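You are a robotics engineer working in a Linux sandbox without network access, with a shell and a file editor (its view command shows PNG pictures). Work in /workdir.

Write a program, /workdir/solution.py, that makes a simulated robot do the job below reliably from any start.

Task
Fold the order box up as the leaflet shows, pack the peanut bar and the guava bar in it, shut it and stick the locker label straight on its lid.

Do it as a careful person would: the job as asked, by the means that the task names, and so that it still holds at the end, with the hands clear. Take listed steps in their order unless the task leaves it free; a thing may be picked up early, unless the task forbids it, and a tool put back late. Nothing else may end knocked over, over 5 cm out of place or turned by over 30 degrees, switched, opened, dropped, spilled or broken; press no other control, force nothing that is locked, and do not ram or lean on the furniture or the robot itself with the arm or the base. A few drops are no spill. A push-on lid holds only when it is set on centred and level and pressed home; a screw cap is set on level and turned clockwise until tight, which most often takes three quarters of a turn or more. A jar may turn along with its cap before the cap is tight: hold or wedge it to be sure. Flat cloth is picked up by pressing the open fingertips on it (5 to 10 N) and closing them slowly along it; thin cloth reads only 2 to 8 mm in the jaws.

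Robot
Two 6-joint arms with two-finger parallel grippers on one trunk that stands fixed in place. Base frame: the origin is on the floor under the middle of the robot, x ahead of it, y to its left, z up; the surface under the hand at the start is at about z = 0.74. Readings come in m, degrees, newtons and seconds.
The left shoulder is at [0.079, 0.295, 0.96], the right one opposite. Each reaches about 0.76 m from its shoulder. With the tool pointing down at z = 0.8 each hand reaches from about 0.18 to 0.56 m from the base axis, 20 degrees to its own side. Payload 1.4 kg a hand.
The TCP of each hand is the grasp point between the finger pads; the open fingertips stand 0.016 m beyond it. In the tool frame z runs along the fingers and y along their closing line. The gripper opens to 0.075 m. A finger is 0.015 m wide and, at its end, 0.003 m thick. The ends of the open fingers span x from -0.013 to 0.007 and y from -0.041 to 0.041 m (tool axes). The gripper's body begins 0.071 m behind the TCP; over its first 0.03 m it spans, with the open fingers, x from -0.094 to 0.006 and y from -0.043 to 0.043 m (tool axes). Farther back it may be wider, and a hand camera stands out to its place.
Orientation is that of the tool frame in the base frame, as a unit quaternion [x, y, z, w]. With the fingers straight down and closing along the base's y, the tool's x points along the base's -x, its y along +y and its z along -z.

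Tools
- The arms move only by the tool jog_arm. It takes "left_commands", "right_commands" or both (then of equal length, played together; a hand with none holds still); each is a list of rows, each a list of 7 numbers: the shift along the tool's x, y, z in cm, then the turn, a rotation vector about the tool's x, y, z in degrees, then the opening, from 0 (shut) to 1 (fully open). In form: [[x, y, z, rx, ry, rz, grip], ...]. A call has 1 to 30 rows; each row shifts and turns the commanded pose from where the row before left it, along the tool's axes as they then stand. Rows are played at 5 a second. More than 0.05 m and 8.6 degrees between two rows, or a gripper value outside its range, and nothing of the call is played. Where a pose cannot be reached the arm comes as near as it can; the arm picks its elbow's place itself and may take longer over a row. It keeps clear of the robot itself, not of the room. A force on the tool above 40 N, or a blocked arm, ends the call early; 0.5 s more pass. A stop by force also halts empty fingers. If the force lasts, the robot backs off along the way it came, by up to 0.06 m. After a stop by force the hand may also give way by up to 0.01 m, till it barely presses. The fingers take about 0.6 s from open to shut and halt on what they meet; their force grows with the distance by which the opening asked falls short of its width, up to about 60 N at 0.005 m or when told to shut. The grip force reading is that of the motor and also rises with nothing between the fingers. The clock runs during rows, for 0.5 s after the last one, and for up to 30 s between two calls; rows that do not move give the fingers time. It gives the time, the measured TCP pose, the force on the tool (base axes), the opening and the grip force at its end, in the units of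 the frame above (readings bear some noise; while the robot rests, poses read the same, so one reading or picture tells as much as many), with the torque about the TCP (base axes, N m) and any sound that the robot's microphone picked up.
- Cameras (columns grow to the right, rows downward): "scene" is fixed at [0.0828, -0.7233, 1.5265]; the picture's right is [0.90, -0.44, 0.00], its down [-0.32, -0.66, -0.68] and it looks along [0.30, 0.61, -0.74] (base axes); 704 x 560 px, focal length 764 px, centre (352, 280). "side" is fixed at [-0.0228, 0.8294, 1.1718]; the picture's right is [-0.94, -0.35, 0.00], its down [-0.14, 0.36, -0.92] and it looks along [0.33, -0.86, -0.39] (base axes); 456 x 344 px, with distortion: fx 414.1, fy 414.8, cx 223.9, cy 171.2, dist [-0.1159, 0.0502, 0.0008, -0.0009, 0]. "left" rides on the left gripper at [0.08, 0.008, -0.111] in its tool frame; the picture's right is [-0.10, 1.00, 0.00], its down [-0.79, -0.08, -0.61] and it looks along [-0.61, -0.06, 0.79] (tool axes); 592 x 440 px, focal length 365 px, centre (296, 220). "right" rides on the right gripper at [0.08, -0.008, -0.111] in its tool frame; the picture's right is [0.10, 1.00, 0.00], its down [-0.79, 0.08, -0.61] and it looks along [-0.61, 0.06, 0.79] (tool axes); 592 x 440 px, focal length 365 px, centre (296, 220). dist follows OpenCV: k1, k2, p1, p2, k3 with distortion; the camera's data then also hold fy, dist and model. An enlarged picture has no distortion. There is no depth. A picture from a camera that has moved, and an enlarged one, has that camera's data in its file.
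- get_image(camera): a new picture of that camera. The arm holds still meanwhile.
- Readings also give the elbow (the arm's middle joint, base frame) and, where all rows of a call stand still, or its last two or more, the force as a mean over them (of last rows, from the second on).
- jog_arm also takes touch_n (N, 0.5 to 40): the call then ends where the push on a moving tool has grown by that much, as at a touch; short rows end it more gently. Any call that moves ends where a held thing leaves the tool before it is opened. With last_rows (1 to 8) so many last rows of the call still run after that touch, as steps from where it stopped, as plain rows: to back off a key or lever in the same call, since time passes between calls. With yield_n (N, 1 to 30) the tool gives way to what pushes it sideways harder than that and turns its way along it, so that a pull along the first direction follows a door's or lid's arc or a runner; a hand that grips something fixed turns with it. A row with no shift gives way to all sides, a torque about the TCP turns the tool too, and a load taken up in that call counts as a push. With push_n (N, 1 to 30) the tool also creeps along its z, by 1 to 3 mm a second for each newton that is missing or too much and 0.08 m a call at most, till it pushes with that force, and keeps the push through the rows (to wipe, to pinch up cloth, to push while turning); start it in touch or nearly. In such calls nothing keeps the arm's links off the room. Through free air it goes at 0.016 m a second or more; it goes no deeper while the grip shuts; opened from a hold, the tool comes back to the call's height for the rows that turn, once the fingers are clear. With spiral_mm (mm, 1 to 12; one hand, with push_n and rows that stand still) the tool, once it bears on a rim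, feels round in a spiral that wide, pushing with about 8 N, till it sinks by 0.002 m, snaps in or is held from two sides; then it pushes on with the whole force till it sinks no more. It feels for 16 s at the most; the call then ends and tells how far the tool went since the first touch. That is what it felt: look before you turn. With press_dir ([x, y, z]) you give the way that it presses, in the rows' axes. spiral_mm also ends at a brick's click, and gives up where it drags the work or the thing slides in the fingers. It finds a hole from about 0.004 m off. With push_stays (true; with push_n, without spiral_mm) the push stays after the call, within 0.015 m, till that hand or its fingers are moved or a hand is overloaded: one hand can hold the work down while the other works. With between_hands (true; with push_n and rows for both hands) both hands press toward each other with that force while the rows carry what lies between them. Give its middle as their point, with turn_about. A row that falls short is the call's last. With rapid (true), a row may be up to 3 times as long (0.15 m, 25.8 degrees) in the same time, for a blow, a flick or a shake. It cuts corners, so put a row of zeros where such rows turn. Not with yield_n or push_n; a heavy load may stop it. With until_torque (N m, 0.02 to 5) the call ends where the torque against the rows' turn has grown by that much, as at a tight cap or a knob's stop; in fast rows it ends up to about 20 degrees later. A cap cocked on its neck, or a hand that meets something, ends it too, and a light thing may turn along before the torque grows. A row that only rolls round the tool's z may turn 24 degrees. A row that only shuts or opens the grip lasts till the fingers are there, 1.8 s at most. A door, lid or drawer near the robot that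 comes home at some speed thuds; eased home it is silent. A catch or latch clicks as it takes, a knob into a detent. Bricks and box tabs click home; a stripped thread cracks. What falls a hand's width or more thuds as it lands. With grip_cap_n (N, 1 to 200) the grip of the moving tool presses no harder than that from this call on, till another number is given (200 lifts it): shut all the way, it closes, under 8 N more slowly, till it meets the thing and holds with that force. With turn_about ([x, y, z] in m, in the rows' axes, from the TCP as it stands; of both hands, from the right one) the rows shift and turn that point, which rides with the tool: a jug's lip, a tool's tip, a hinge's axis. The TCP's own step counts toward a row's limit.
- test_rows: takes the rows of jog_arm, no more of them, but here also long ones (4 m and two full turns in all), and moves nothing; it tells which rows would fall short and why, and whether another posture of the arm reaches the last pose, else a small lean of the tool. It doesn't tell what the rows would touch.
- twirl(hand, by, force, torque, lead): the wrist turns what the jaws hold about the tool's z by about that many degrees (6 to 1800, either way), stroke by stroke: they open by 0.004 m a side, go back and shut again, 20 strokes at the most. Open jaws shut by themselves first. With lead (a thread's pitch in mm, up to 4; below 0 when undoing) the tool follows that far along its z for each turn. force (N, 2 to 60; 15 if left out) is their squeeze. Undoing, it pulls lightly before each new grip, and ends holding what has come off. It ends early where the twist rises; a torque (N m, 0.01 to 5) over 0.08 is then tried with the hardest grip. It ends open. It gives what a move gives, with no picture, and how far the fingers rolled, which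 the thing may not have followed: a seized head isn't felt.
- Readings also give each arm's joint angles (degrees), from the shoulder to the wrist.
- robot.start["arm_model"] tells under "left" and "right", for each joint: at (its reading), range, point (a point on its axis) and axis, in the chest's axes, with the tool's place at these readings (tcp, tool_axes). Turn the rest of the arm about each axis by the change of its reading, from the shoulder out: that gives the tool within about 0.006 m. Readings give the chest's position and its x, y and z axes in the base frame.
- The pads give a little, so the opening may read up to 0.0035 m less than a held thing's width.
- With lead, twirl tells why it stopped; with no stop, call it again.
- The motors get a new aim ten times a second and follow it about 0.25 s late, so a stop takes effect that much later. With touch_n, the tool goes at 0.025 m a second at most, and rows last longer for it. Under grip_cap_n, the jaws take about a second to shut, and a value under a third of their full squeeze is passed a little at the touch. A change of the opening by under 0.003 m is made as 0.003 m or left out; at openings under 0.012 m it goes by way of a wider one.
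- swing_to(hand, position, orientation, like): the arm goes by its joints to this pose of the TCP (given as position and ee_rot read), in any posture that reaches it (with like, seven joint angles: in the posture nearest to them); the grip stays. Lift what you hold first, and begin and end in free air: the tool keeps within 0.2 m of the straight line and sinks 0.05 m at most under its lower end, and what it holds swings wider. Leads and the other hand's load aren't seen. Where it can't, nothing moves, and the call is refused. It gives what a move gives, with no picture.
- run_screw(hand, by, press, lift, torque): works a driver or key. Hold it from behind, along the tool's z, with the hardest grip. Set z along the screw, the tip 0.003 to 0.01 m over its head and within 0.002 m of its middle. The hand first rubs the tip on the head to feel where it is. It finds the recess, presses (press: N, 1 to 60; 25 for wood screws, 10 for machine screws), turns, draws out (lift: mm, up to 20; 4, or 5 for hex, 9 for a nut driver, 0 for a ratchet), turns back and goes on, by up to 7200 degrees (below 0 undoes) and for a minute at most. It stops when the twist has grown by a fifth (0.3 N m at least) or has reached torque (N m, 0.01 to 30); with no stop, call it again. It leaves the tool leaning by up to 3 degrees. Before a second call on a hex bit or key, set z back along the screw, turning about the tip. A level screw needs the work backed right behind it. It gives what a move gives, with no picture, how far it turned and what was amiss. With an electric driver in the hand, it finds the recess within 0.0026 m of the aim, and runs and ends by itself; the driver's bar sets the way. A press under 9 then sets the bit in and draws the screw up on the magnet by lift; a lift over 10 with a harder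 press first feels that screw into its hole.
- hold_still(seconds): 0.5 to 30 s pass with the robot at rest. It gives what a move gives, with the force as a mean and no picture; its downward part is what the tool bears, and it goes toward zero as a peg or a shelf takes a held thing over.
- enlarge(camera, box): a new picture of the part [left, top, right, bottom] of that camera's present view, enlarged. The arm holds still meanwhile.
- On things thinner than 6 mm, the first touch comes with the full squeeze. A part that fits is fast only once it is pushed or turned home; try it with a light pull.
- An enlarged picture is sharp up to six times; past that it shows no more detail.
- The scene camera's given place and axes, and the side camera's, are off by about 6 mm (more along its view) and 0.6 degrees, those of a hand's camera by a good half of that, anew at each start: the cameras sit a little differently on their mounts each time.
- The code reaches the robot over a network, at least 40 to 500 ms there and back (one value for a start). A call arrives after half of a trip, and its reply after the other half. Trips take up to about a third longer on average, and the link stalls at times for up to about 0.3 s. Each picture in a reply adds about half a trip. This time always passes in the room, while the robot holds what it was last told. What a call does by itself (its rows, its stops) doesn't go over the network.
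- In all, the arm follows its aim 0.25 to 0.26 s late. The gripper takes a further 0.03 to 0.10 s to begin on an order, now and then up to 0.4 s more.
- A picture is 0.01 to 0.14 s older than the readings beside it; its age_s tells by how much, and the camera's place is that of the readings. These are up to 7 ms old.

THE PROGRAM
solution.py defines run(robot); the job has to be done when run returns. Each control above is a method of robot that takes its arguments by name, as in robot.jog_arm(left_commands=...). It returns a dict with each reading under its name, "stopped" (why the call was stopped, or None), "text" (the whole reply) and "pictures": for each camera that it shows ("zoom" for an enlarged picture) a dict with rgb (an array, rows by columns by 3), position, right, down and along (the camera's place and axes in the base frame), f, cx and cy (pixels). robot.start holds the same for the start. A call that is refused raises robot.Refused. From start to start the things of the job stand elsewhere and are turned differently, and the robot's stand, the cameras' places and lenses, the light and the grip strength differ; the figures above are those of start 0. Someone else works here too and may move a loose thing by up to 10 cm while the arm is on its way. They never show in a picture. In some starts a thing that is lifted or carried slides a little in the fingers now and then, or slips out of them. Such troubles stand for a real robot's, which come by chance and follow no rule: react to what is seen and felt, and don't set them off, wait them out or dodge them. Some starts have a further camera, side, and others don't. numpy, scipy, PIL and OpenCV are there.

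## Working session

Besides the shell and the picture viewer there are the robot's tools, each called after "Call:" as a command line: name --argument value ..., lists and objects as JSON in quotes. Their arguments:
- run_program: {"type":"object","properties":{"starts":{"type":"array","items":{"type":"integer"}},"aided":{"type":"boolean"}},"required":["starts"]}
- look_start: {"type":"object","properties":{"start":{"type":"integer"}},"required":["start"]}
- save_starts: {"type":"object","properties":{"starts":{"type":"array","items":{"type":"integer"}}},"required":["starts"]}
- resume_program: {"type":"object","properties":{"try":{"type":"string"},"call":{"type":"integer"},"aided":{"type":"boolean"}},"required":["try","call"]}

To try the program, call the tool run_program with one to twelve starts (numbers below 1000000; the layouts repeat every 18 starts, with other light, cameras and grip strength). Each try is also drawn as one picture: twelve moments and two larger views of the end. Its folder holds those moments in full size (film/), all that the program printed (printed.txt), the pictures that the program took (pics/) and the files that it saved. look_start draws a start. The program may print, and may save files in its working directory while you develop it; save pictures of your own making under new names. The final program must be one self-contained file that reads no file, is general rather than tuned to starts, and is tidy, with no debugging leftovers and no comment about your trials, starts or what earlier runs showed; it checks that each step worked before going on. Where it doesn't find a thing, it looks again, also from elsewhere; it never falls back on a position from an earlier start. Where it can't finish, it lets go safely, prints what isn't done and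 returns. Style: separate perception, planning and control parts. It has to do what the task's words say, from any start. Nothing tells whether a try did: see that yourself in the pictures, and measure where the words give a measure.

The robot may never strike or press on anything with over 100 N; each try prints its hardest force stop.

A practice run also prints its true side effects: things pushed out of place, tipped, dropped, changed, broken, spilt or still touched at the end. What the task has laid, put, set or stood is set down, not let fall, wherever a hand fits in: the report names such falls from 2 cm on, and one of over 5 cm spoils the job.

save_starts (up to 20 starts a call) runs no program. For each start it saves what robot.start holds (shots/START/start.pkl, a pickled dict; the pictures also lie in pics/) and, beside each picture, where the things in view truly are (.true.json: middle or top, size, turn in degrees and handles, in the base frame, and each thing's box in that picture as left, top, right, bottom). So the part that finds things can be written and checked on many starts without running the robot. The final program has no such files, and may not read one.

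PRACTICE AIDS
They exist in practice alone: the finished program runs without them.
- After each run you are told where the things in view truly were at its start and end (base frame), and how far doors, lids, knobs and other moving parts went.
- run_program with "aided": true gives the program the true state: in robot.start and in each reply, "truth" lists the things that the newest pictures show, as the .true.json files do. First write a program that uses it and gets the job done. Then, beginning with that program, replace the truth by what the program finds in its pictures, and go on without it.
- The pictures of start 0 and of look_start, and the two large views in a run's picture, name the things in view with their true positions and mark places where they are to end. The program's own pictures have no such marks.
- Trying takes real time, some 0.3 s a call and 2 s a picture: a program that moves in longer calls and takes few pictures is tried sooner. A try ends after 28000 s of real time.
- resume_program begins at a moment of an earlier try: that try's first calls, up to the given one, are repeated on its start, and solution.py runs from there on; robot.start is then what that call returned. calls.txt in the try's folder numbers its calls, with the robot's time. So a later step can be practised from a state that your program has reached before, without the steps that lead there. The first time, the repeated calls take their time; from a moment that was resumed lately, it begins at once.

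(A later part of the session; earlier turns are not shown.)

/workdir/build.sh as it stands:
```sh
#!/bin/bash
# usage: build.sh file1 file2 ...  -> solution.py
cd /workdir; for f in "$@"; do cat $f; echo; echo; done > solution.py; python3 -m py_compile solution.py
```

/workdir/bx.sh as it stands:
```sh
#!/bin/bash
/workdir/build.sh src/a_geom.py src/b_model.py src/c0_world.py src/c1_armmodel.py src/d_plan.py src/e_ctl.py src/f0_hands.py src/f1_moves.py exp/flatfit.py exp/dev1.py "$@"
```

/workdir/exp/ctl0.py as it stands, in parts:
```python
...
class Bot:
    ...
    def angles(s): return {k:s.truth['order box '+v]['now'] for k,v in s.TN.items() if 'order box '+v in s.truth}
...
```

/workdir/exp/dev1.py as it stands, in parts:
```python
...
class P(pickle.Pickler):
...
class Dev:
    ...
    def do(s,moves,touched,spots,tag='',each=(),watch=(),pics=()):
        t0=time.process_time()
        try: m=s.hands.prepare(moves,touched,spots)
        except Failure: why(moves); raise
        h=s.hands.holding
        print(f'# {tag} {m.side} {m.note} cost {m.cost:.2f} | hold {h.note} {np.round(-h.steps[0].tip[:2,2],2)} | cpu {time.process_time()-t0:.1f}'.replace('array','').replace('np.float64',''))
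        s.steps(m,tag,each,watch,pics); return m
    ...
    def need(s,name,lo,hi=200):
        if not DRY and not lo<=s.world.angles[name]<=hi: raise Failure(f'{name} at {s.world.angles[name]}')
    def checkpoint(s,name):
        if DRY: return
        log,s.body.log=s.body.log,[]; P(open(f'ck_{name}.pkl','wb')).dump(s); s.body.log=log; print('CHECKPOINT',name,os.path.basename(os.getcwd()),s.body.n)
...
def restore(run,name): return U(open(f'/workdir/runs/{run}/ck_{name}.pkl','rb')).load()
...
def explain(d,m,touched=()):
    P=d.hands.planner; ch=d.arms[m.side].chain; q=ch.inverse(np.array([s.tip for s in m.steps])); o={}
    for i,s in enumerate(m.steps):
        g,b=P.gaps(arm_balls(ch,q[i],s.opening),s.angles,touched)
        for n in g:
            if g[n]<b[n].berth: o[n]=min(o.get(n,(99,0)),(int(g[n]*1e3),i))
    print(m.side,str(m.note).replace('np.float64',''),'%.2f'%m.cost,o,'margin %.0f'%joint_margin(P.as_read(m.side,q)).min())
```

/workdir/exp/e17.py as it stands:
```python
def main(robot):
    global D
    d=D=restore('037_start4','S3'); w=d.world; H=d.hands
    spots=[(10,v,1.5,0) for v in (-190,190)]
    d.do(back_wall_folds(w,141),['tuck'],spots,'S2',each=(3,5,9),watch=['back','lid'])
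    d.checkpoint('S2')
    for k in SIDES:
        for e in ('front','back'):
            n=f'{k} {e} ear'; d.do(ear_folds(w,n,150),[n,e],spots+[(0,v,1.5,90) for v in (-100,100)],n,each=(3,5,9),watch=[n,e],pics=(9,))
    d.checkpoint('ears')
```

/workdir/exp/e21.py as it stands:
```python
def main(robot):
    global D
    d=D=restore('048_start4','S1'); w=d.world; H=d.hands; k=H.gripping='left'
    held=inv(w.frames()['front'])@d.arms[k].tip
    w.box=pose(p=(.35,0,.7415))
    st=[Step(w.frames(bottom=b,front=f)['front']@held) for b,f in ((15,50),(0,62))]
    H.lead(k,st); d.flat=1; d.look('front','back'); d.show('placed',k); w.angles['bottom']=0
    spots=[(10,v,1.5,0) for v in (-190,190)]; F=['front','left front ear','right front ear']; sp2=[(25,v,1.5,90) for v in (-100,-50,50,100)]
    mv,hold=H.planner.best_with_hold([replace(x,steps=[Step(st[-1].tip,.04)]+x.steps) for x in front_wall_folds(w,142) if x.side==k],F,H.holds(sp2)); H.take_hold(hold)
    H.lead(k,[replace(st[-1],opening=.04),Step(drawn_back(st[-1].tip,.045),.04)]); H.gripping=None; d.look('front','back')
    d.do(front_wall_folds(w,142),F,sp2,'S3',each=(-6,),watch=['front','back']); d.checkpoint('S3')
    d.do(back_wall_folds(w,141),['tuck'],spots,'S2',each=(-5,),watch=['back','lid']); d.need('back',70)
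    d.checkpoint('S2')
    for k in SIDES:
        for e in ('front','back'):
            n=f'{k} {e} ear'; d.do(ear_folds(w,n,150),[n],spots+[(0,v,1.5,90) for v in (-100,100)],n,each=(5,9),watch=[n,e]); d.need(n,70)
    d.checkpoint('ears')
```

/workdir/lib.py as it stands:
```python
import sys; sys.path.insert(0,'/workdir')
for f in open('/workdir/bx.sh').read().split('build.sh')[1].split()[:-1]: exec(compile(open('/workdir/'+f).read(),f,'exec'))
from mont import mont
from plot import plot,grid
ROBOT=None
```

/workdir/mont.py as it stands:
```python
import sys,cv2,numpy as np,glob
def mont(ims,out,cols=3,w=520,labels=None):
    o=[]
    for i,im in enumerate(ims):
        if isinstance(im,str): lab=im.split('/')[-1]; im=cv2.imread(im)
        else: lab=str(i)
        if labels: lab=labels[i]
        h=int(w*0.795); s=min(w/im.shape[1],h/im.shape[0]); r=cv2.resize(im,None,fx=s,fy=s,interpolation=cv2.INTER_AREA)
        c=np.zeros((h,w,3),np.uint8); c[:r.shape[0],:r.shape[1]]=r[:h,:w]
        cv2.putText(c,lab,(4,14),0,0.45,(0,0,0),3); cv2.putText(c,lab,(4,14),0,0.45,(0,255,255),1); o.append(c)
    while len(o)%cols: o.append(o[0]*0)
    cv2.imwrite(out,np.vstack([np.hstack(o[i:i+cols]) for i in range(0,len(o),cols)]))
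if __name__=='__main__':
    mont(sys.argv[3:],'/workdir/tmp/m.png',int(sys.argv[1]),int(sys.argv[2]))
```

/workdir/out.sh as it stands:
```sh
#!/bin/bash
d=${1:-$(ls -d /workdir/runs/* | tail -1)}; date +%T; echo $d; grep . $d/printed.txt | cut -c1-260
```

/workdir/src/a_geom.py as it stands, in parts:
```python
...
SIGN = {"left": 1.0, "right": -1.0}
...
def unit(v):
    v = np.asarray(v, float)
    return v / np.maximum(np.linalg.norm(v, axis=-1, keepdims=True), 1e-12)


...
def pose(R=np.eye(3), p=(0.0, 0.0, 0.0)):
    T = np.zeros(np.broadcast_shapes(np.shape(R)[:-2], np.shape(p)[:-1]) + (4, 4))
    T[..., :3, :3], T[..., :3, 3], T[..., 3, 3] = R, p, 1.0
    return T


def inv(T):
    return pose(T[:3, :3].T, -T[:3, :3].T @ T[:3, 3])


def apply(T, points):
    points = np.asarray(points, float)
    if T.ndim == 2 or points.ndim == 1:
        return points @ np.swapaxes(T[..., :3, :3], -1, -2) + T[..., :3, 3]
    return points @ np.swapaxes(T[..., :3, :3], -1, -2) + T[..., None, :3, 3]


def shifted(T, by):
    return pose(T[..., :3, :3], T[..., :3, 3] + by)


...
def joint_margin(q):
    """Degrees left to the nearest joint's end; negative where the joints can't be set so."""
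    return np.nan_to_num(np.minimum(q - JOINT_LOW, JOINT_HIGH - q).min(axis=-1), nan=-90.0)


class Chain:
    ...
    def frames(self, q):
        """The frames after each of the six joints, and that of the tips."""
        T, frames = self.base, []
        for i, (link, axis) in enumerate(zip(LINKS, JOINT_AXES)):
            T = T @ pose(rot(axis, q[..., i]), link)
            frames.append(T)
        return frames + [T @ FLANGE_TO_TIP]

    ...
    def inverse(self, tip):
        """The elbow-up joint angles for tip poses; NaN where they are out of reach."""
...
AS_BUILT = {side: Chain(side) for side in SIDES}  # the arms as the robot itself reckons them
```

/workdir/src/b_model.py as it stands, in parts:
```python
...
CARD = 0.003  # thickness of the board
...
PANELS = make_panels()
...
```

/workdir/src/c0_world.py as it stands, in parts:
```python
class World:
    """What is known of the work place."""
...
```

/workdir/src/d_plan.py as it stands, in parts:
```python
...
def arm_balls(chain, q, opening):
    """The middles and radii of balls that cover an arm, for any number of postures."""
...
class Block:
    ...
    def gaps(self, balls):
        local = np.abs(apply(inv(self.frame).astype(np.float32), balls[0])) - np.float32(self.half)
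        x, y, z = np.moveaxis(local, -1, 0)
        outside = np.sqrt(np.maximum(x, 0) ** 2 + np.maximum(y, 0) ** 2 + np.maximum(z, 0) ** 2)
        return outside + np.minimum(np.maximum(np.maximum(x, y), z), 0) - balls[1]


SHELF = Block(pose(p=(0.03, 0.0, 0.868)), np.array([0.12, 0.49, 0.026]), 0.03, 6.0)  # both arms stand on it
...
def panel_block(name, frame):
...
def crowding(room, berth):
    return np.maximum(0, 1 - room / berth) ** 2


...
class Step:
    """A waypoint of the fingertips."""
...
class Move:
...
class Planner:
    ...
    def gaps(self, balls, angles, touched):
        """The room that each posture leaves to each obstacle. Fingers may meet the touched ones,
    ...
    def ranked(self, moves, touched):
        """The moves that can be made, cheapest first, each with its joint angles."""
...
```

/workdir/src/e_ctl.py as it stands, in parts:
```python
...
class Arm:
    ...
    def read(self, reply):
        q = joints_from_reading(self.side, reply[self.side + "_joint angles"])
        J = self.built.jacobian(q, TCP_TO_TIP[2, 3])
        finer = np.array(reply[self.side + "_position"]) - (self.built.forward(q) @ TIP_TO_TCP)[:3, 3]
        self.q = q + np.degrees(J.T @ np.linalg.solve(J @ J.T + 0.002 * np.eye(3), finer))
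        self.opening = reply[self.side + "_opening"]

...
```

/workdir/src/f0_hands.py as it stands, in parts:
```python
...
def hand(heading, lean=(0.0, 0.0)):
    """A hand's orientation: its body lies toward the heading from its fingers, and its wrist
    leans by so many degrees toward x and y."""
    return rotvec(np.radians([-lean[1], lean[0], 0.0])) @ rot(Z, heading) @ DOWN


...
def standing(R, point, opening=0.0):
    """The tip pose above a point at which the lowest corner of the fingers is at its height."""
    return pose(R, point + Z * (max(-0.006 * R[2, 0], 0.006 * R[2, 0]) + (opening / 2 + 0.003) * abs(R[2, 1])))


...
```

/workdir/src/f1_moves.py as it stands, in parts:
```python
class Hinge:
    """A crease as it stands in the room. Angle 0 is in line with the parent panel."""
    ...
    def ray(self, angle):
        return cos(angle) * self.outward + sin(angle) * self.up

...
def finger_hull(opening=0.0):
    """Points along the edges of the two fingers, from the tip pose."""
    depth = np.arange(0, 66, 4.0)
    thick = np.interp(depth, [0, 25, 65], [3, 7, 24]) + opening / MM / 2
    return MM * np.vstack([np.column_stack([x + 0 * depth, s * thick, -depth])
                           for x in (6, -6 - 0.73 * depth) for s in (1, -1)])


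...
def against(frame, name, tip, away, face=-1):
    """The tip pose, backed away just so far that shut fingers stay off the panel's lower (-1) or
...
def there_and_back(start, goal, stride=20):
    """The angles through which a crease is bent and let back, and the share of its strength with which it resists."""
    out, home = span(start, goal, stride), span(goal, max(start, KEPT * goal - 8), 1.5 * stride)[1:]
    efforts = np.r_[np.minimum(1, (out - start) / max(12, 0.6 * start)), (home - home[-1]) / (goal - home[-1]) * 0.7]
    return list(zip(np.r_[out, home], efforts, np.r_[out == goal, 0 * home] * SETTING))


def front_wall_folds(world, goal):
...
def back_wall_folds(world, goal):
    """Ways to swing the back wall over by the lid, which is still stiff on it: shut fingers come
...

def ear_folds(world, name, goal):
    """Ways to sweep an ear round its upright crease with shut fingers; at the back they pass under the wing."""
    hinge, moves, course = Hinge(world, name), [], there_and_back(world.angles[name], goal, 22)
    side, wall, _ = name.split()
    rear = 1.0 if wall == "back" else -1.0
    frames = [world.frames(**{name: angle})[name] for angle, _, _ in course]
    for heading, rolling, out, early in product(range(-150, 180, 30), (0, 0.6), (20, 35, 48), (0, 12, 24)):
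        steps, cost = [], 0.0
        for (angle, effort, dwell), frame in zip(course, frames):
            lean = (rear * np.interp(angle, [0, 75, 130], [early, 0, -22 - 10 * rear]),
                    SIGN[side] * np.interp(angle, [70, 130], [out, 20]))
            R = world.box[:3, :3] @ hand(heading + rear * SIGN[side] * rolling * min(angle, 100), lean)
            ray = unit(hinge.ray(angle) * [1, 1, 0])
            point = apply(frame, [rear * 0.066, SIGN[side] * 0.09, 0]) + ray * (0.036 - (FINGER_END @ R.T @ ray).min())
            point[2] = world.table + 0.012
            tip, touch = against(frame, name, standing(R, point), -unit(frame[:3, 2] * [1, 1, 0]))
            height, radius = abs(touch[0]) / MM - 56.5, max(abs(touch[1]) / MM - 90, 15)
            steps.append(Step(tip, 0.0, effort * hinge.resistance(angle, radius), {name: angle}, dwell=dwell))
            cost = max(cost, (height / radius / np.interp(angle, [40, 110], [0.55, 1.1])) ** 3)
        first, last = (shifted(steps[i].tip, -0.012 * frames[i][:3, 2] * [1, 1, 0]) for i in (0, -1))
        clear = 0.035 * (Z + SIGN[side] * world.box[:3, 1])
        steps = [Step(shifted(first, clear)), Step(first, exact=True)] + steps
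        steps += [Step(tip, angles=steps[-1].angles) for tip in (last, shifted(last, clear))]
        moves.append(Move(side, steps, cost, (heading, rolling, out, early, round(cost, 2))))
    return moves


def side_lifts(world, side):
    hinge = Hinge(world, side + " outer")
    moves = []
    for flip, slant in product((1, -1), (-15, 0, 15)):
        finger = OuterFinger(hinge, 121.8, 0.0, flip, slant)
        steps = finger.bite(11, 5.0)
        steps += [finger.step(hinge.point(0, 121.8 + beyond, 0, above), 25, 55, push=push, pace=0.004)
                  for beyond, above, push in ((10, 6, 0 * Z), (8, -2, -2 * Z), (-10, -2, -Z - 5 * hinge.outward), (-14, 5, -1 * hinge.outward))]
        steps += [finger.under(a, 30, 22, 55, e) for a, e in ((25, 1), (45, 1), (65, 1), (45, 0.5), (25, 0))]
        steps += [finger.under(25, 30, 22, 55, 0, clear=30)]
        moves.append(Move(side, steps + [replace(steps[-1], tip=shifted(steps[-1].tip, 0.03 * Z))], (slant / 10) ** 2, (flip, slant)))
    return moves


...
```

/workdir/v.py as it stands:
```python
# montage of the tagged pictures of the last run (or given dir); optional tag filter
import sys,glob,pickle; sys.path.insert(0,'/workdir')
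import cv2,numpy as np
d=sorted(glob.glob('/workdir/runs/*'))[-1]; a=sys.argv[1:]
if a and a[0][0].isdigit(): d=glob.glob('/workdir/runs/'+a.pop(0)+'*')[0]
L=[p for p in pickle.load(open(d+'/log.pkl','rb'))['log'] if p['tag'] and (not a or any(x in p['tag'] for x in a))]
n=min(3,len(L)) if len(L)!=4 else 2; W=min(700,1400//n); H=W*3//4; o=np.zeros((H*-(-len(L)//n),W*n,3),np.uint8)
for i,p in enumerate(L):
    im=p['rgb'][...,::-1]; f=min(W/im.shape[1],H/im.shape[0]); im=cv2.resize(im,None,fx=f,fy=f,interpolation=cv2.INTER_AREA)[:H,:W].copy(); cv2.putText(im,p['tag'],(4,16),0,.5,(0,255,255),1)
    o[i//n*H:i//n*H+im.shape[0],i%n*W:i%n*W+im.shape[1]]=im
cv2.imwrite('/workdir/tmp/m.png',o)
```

```bash
cd /workdir && ./out.sh | sed 's/lid=.*tuck=..//; s/rfe.*rw=6..//'; python3 v.py
```

```text
07:58:12
/workdir/runs/055_start4
# lift left (-1, 0) cost 0.91 | hold (-10, -30, 1.5, 90) [-0.34 -0.01] | cpu 0.4
147 491s lift4 box 353,2,2.1 front=82 back=80  lfe=90 lbe=81  | l -4,183,3 e-3,-4,2 w[ 0.6 -8. -2.1] o55.2
148 493s lift7 box 353,2,2.1 front=82 back=80  lfe=90 lbe=81 lo=6 lt=5 li=5  | l -5,183,26 e-5,-3,1 w[ 0.6 -4.2 -0.7] o54.7
149 495s lift10 box 353,2,2.1 front=82 back=80  lfe=90 lbe=81 lt=1 li=1  | l -1,198,11 e-0,1,0 w[ 0. -0.1 -0.4] o54.5
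150 497s lift12 box 353,2,2.1 front=82 back=80  lfe=90 lbe=81 lt=1 li=1  | l -3,201,11 e-3,3,0 w[ 0.2 -1.1 -3.1] o54.5
151 498s lift13 box 353,2,2.1 front=82 back=80  lfe=90 lbe=81 lt=1 li=1  | l -3,185,11 e-2,5,1 w[ 0.5 -6.9 -2.8] o55.0
152 500s lift14 box 353,2,2.1 front=82 back=80  lfe=90 lbe=81 lo=2 lt=1 li=1  | l -5,186,16 e-5,10,-2 w[ 0.4 -3.1 -1.2] o54.7
153 502s lift15 box 353,2,2.1 front=82 back=80  lfe=90 lbe=81 lo=10 lt=8 li=7  | l -5,180,43 e-4,11,-3 w[ 0.5 -3.8 -0.4] o54.7
154 505s lift17 box 353,2,2.1 front=82 back=80  lfe=90 lbe=81 lo=57 lt=8 li=7  | l -2,116,104 e-1,3,-1 w[-0.2 -1.9 0.2] o54.5
155 510s lift21 box 353,2,2.1 front=82 back=80  lfe=90 lbe=81? lo=25 lt=1 li=1  | l -1,201,77 e0,1,0 w[-0.1 -0.4 -0.6] o54.5
CHECKPOINT lift 055_start4 155
# roll left (-1, 24, 0) cost 1.84 | hold (10, -190, 1.5, 0) [ 0.01 -0.17] | cpu 0.3
160 525s roll4 box 353,2,2.0 front=82 back=80  lfe=90 lbe=81 lo=55 lt=6 li=5  | l 1,151,91 e1,-3,4 w[ 0.3 -0.5 -1.5]
161 527s roll6 box 353,1,2.0 TILT4 front=82 back=79  lfe=90 lbe=88 lo=85 lt=6 li=5  ro=4 | l 1,93,106 e1,-1,2 w[ 0.1 -0.6 -0.9]
162 529s roll7 box 353,1,2.0 TILT4 front=82 back=79  lfe=101 lbe=98 lo=92 lt=12 li=9  ro=4 | l 1,83,102 e0,3,-1 w[-0.4 -2.1 -1.2] o7.8
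163 530s roll8 box 353,2,2.0 front=81 back=78  lfe=111 lbe=105 lo=93 lt=34 li=13  | l -0,89,80 e-0,11,-3 w[-0.3 -2.7 -2.5] o40.7
165 532s roll9 box 353,2,2.2 front=81 back=78  lfe=106 lbe=102 lo=92 lt=68 li=17  | l 1,85,61 e1,4,1 w[ 0.2 -0.7 -3.9] o64.4
166 534s roll10 box 353,2,2.2 front=81 back=79  lfe=105 lbe=101 lo=92 lt=65 li=49  | l -0,84,46 e-0,3,1 w[ 0.2 0.9 -3.5] o61.6
167 535s roll11 box 353,2,2.2 front=81 back=79  lfe=92 lbe=94 lo=90 lt=66 li=60  | l 2,74,40 e2,-4,5 w[ 0.6 0.4 -2.5] o41.6
168 537s roll12 box 353,2,2.2 front=81 back=80  lfe=90 lbe=91 lo=90 lt=57 li=100  | l 3,83,30 e2,-0,6 w[ 1. -0.8 -4. ] o23.9
169 538s roll13 box 353,2,2.2 front=81 back=80  lfe=90 lbe=90 lo=90 lt=59 li=115  | l 3,87,29 e3,-3,8 w[ 1.7 -0.8 -6.1] o11.3
172 542s roll14 box 353,2,2.1 front=82 back=81  lfe=90 lbe=90 lo=90 lt=60 li=120  | l 3,88,29 e3,-2,8 w[ 1.6 -0.8 -6. ] o8.3
173 545s roll16 box 353,2,2.1 front=81 back=81  lfe=87 lbe=81 lo=55 lt=37 li=72  | l -24,93,76 e0,3,1 w[-0.5 -0. -0.2] o35.4
CHECKPOINT roll 055_start4 173
```

```bash
cd /workdir
cat > tmp/eardp.py <<'E'
exec(open('/workdir/lib.py').read())
w=World(); w.box=pose(p=(.36,-.02,.7415)); ch=AS_BUILT['left']
def against_all(frame,name,tips,away):
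    corners=cv2.convexHull(PANELS[name].outline[:,:2].astype(np.float32))[:,0]; e=np.roll(corners,-1,0)-corners; inw=np.c_[-e[:,1],e[:,0]]
    H=apply(inv(frame)@tips,finger_hull()); a=away@frame[:3,:3]; s=(CARD/2+H[...,2])/-a[2]; P=H+s[...,None]*a
    s=np.where((P[...,:2]@inw.T>=(corners*inw).sum(1)).all(-1),s,-1); m=s.max(1); wt=(s>m[:,None]-.003)*1.
    return shifted(tips,np.maximum(m,0)[:,None]*away),(P*wt[...,None]).sum(1)/wt.sum(1)[:,None]
C=np.array([(h,a,b) for h in range(-165,91,15) for a in range(-48,37,8) for b in range(-24,57,8) if np.hypot(a,b)<58]); Rs=np.array([hand(c[0],c[1:]) for c in C])
Q=Rotation.from_matrix(Rs).as_quat().astype(np.float32); ang=np.degrees(2*np.arccos(np.clip(abs(Q@Q.T),0,1))); TC=(ang/35)**2*.5
for wall,rear in (('front',-1),('back',1)):
    name=f'left {wall} ear'; tot=None; bk=[]; info=[]
    A=[0,25,50,75,100,125,148]
    for a in A:
        w.angles.update({'front':80,'back':80,'left front ear':88,'left back ear':0}); w.angles[wall]=np.interp(a,[0,25,90,148],[80,86,84,70]); w.angles[name]=a
        fr=w.frames(); h=Hinge(w,name); ray=unit(h.ray(a)*[1,1,0]); pt=apply(fr[name],[rear*.066,.09,0])+ray*.039; pt[2]=.752
        tips,t=against_all(fr[name],name,np.array([standing(R,pt) for R in Rs]),-unit(fr[name][:3,2]*[1,1,0]))
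        hh,rr=abs(t[:,0])*1e3-56.5,np.maximum(t[:,1]*1e3-90,5); q=ch.inverse(tips); mg=joint_margin(q); B=arm_balls(ch,np.nan_to_num(q),np.zeros(len(q)))
        G={n:panel_block(n,fr[n]).gaps(B).min(1) for n in ('lid','tuck','left wing','front','back','left front ear' if rear>0 else 'left back ear')}
        G['shelf']=SHELF.gaps(B).min(1)-.015; G['table']=(B[0][:,12:,2]-B[1][12:]).min(1)-.74+.005
        low=B[0][...,2]-B[1]<.83; ext=np.where(low,B[0][...,1]+B[1]+.02,0).max(1)
        c=(hh/rr/np.interp(a,[60,110],[.6,.9]))**3+sum(({'left wing':5,'lid':3,'tuck':3}.get(n,1.5))*crowding(g,.025 if n in('left wing','lid','tuck') else .015) for n,g in G.items())+3*crowding(mg,22)+100*(mg<3)+(np.maximum(ext-.19,0)/.05)**2
        info.append((hh,rr,mg,G,ext,c))
        if tot is None: tot=c
        else: M=tot[:,None].astype(np.float32)+TC; bk.append(M.argmin(0)); tot=M.min(0)+c
    for sel in (C[:,0]<-40,C[:,0]>=-40):
      i=[np.where(sel,tot,1e9).argmin()]
      for b in bk[::-1]: i.insert(0,b[i[0]])
      print(name,'%.1f'%tot[i[-1]])
      for a,j,(hh,rr,mg,G,ext,c) in zip(A,i,info): print(a,C[j],'h%.0f r%.0f m%.0f ext%.0f c%.1f'%(hh[j],rr[j],mg[j],ext[j]*1e3,c[j]),{n:int(g[j]*1e3) for n,g in G.items() if g[j]<.022})
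E
time python3 tmp/eardp.py
```

```text
left front ear 3.9
0 [60 -8  0] h28 r50 m20 ext230 c1.4 {}
25 [ 45 -16   0] h24 r49 m35 ext199 c0.6 {}
50 [15 -8  8] h18 r48 m47 ext193 c0.4 {'left wing': 20}
75 [  0 -16  16] h16 r44 m41 ext178 c0.1 {}
100 [-15 -24  24] h16 r39 m32 ext183 c0.1 {'front': 16}
125 [-30 -16  32] h9 r36 m36 ext202 c0.1 {'front': 20}
148 [-45  -8  24] h12 r33 m49 ext196 c0.1 {'front': 18}
left front ear 3.3
0 [60 -8  0] h28 r50 m20 ext230 c1.4 {}
25 [ 45 -16   0] h24 r49 m35 ext199 c0.6 {}
50 [ 30 -24   8] h19 r42 m30 ext197 c0.5 {'shelf': 14}
75 [ 15 -24  16] h16 r38 m32 ext187 c0.2 {'shelf': 19}
100 [ 15 -24  24] h14 r33 m30 ext195 c0.1 {}
125 [ 15 -16  24] h12 r36 m38 ext178 c0.0 {}
148 [ 15 -16  24] h10 r37 m38 ext165 c0.0 {'front': 18, 'shelf': 21}
left back ear 7.2
0 [-15 -32  48] h33 r53 m39 ext249 c2.5 {'table': 16}
25 [-15 -40  40] h20 r49 m25 ext238 c1.4 {'table': 12}
50 [-15 -48  24] h14 r47 m20 ext207 c0.3 {'table': 14}
75 [-15 -40  32] h14 r43 m22 ext203 c0.2 {'left front ear': 18}
100 [-15 -40  40] h15 r41 m21 ext193 c0.7 {'left front ear': 5, 'table': 12}
125 [-30 -32  16] h22 r44 m42 ext173 c1.3 {'left front ear': 2}
148 [-45 -32  16] h15 r42 m47 ext177 c0.1 {'left front ear': 15}
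left back ear 6.6
0 [-15 -32  48] h33 r53 m39 ext249 c2.5 {'table': 16}
25 [-15 -40  40] h20 r49 m25 ext238 c1.4 {'table': 12}
50 [-15 -48  24] h14 r47 m20 ext207 c0.3 {'table': 14}
75 [  0 -48  24] h12 r48 m19 ext191 c0.1 {'left front ear': 14, 'table': 18}
100 [  0 -40  40] h11 r43 m21 ext201 c0.6 {'left front ear': 6}
125 [ 30 -40 -16] h15 r42 m41 ext95 c0.2 {'front': 18, 'left front ear': 10}
148 [ 30 -40 -16] h12 r41 m41 ext83 c0.0 {'front': 18, 'back': 21, 'left front ear': 17}
real	0m1.377s
user	0m1.509s
sys	0m0.130s
```

```bash
cd /workdir && python3 - <<'E'
s=open('src/f1_moves.py').read()
a=s.index('def ear_folds'); b=s.index('def side_lifts')
s=s[:a]+'''# The left hand's heading and lean as it sweeps an ear from 0 to 150 degrees, clear of lid and wing
EAR_SWEEPS = {"front": [(60, -12, 0), (45, -18, 0), (30, -20, 8), (15, -20, 16), (15, -20, 24), (15, -14, 24), (15, -12, 24)],
              "back": [(0, -18, 48), (0, -26, 45), (0, -35, 35), (0, -35, 32), (-10, -32, 30), (-25, -32, 16), (-35, -32, 12)]}


def ear_folds(world, name, goal):
    """Ways to sweep an ear round its upright crease with shut fingers; at the back they pass under the wing."""
    side, wall, _ = name.split()
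    rear, mirror = (1.0 if wall == "back" else -1.0), SIGN[side]
    course, moves = there_and_back(world.angles[name], goal, 22), []
    states = [{name: angle, wall: np.interp(angle, [0, 25, 90, 150], [world.angles[wall], 85, 82, 68])} for angle, _, _ in course]
    frames = [world.frames(**state)[name] for state in states]
    for turn, upright in product((0, -15, 15), (0, 8)):
        steps = []
        for (angle, effort, dwell), state, frame in zip(course, states, frames):
            heading, ahead, out = (np.interp(angle, np.linspace(0, 150, 7), column) for column in zip(*EAR_SWEEPS[wall]))
            R = world.box[:3, :3] @ hand(mirror * (heading + turn), (ahead + upright, mirror * out))
            point = apply(frame, [rear * 0.066, mirror * 0.09, 0]) + 0.038 * unit(mirror * frame[:3, 1] * [1, 1, 0])
            point[2] = world.table + 0.012
            tip = against(frame, name, standing(R, point), -unit(frame[:3, 2] * [1, 1, 0]))[0]
            steps.append(Step(tip, 0.0, 1.3 * effort * frame[:3, 2], state, dwell=dwell))
        first, last = (shifted(steps[i].tip, -0.012 * frames[i][:3, 2] * [1, 1, 0]) for i in (0, -1))
        clear = 0.035 * (Z + mirror * world.box[:3, 1])
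        steps = [Step(shifted(first, clear)), Step(first, exact=True)] + steps
        steps += [Step(tip, angles=steps[-1].angles) for tip in (last, shifted(last, clear))]
        moves.append(Move(side, steps, abs(turn) / 30 + upright / 16, (turn, upright)))
    return moves


'''+s[b:]
open('src/f1_moves.py','w').write(s)
s=open('exp/e21.py').read().replace("(.35,0,.7415)","(.35,.035,.7415)").replace("each=(5,9)","each=(3,5,9)")
s+='''    d.do(front_wall_folds(w,96),F,spots,'F',watch=F); d.do(back_wall_folds(w,90),['tuck'],spots,'B',watch=['back','lid']); d.checkpoint('re')
    k='left'; W=[k+' outer',k+' top',k+' inner']
    d.do(side_lifts(w,k),W,[(-10,-30,1.5,0),(-10,-50,1.5,0),(-10,-30,1.5,90)],'lift',watch=W); d.need(W[0],8); d.checkpoint('lift')
'''
open('exp/e21.py','w').write(s)
E
./bx.sh exp/e21.py; cat > tmp/x.py <<'E'
exec(open('/workdir/lib.py').read())
D=d=restore('049_start4','S2'); w=d.world; w.box[1,3]+=.035
for n in ('left front ear','left back ear','right front ear','right back ear'):
    for m,q in d.hands.planner.ranked(ear_folds(w,n,150),[n])[:2]: explain(d,m,[n])
E
python3 tmp/x.py
```

```text
left (15, 0) 0.67 {} margin 8
left (0, 8) 2.26 {'shelf': (27, 1), 'left wing': (4, 8), 'tuck': (11, 9)} margin 23
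left (0, 0) 0.00 {} margin 17
left (-15, 0) 0.50 {} margin 17
right (15, 0) 1.34 {} margin 3
right (0, 8) 1.96 {'shelf': (29, 1), 'right wing': (5, 8), 'tuck': (8, 9)} margin 20
right (0, 0) 0.08 {'feeder': (21, 1)} margin 27
right (-15, 0) 0.50 {} margin 27
```

```bash
cd /workdir && ls && wc -l src/*.py exp/dev1.py exp/flatfit.py
```

```text
__pycache__
build.sh
bx.sh
dry.py
exp
lib.py
mont.py
out.sh
pics
plot.py
runs
shots
solution.py
src
src_old1
start0
tmp
v.py
  182 src/a_geom.py
   82 src/b_model.py
   20 src/c0_world.py
   25 src/c1_armmodel.py
  258 src/d_plan.py
  146 src/e_ctl.py
  119 src/f0_hands.py
  299 src/f1_moves.py
  165 exp/dev1.py
   54 exp/flatfit.py
 1350 total
```

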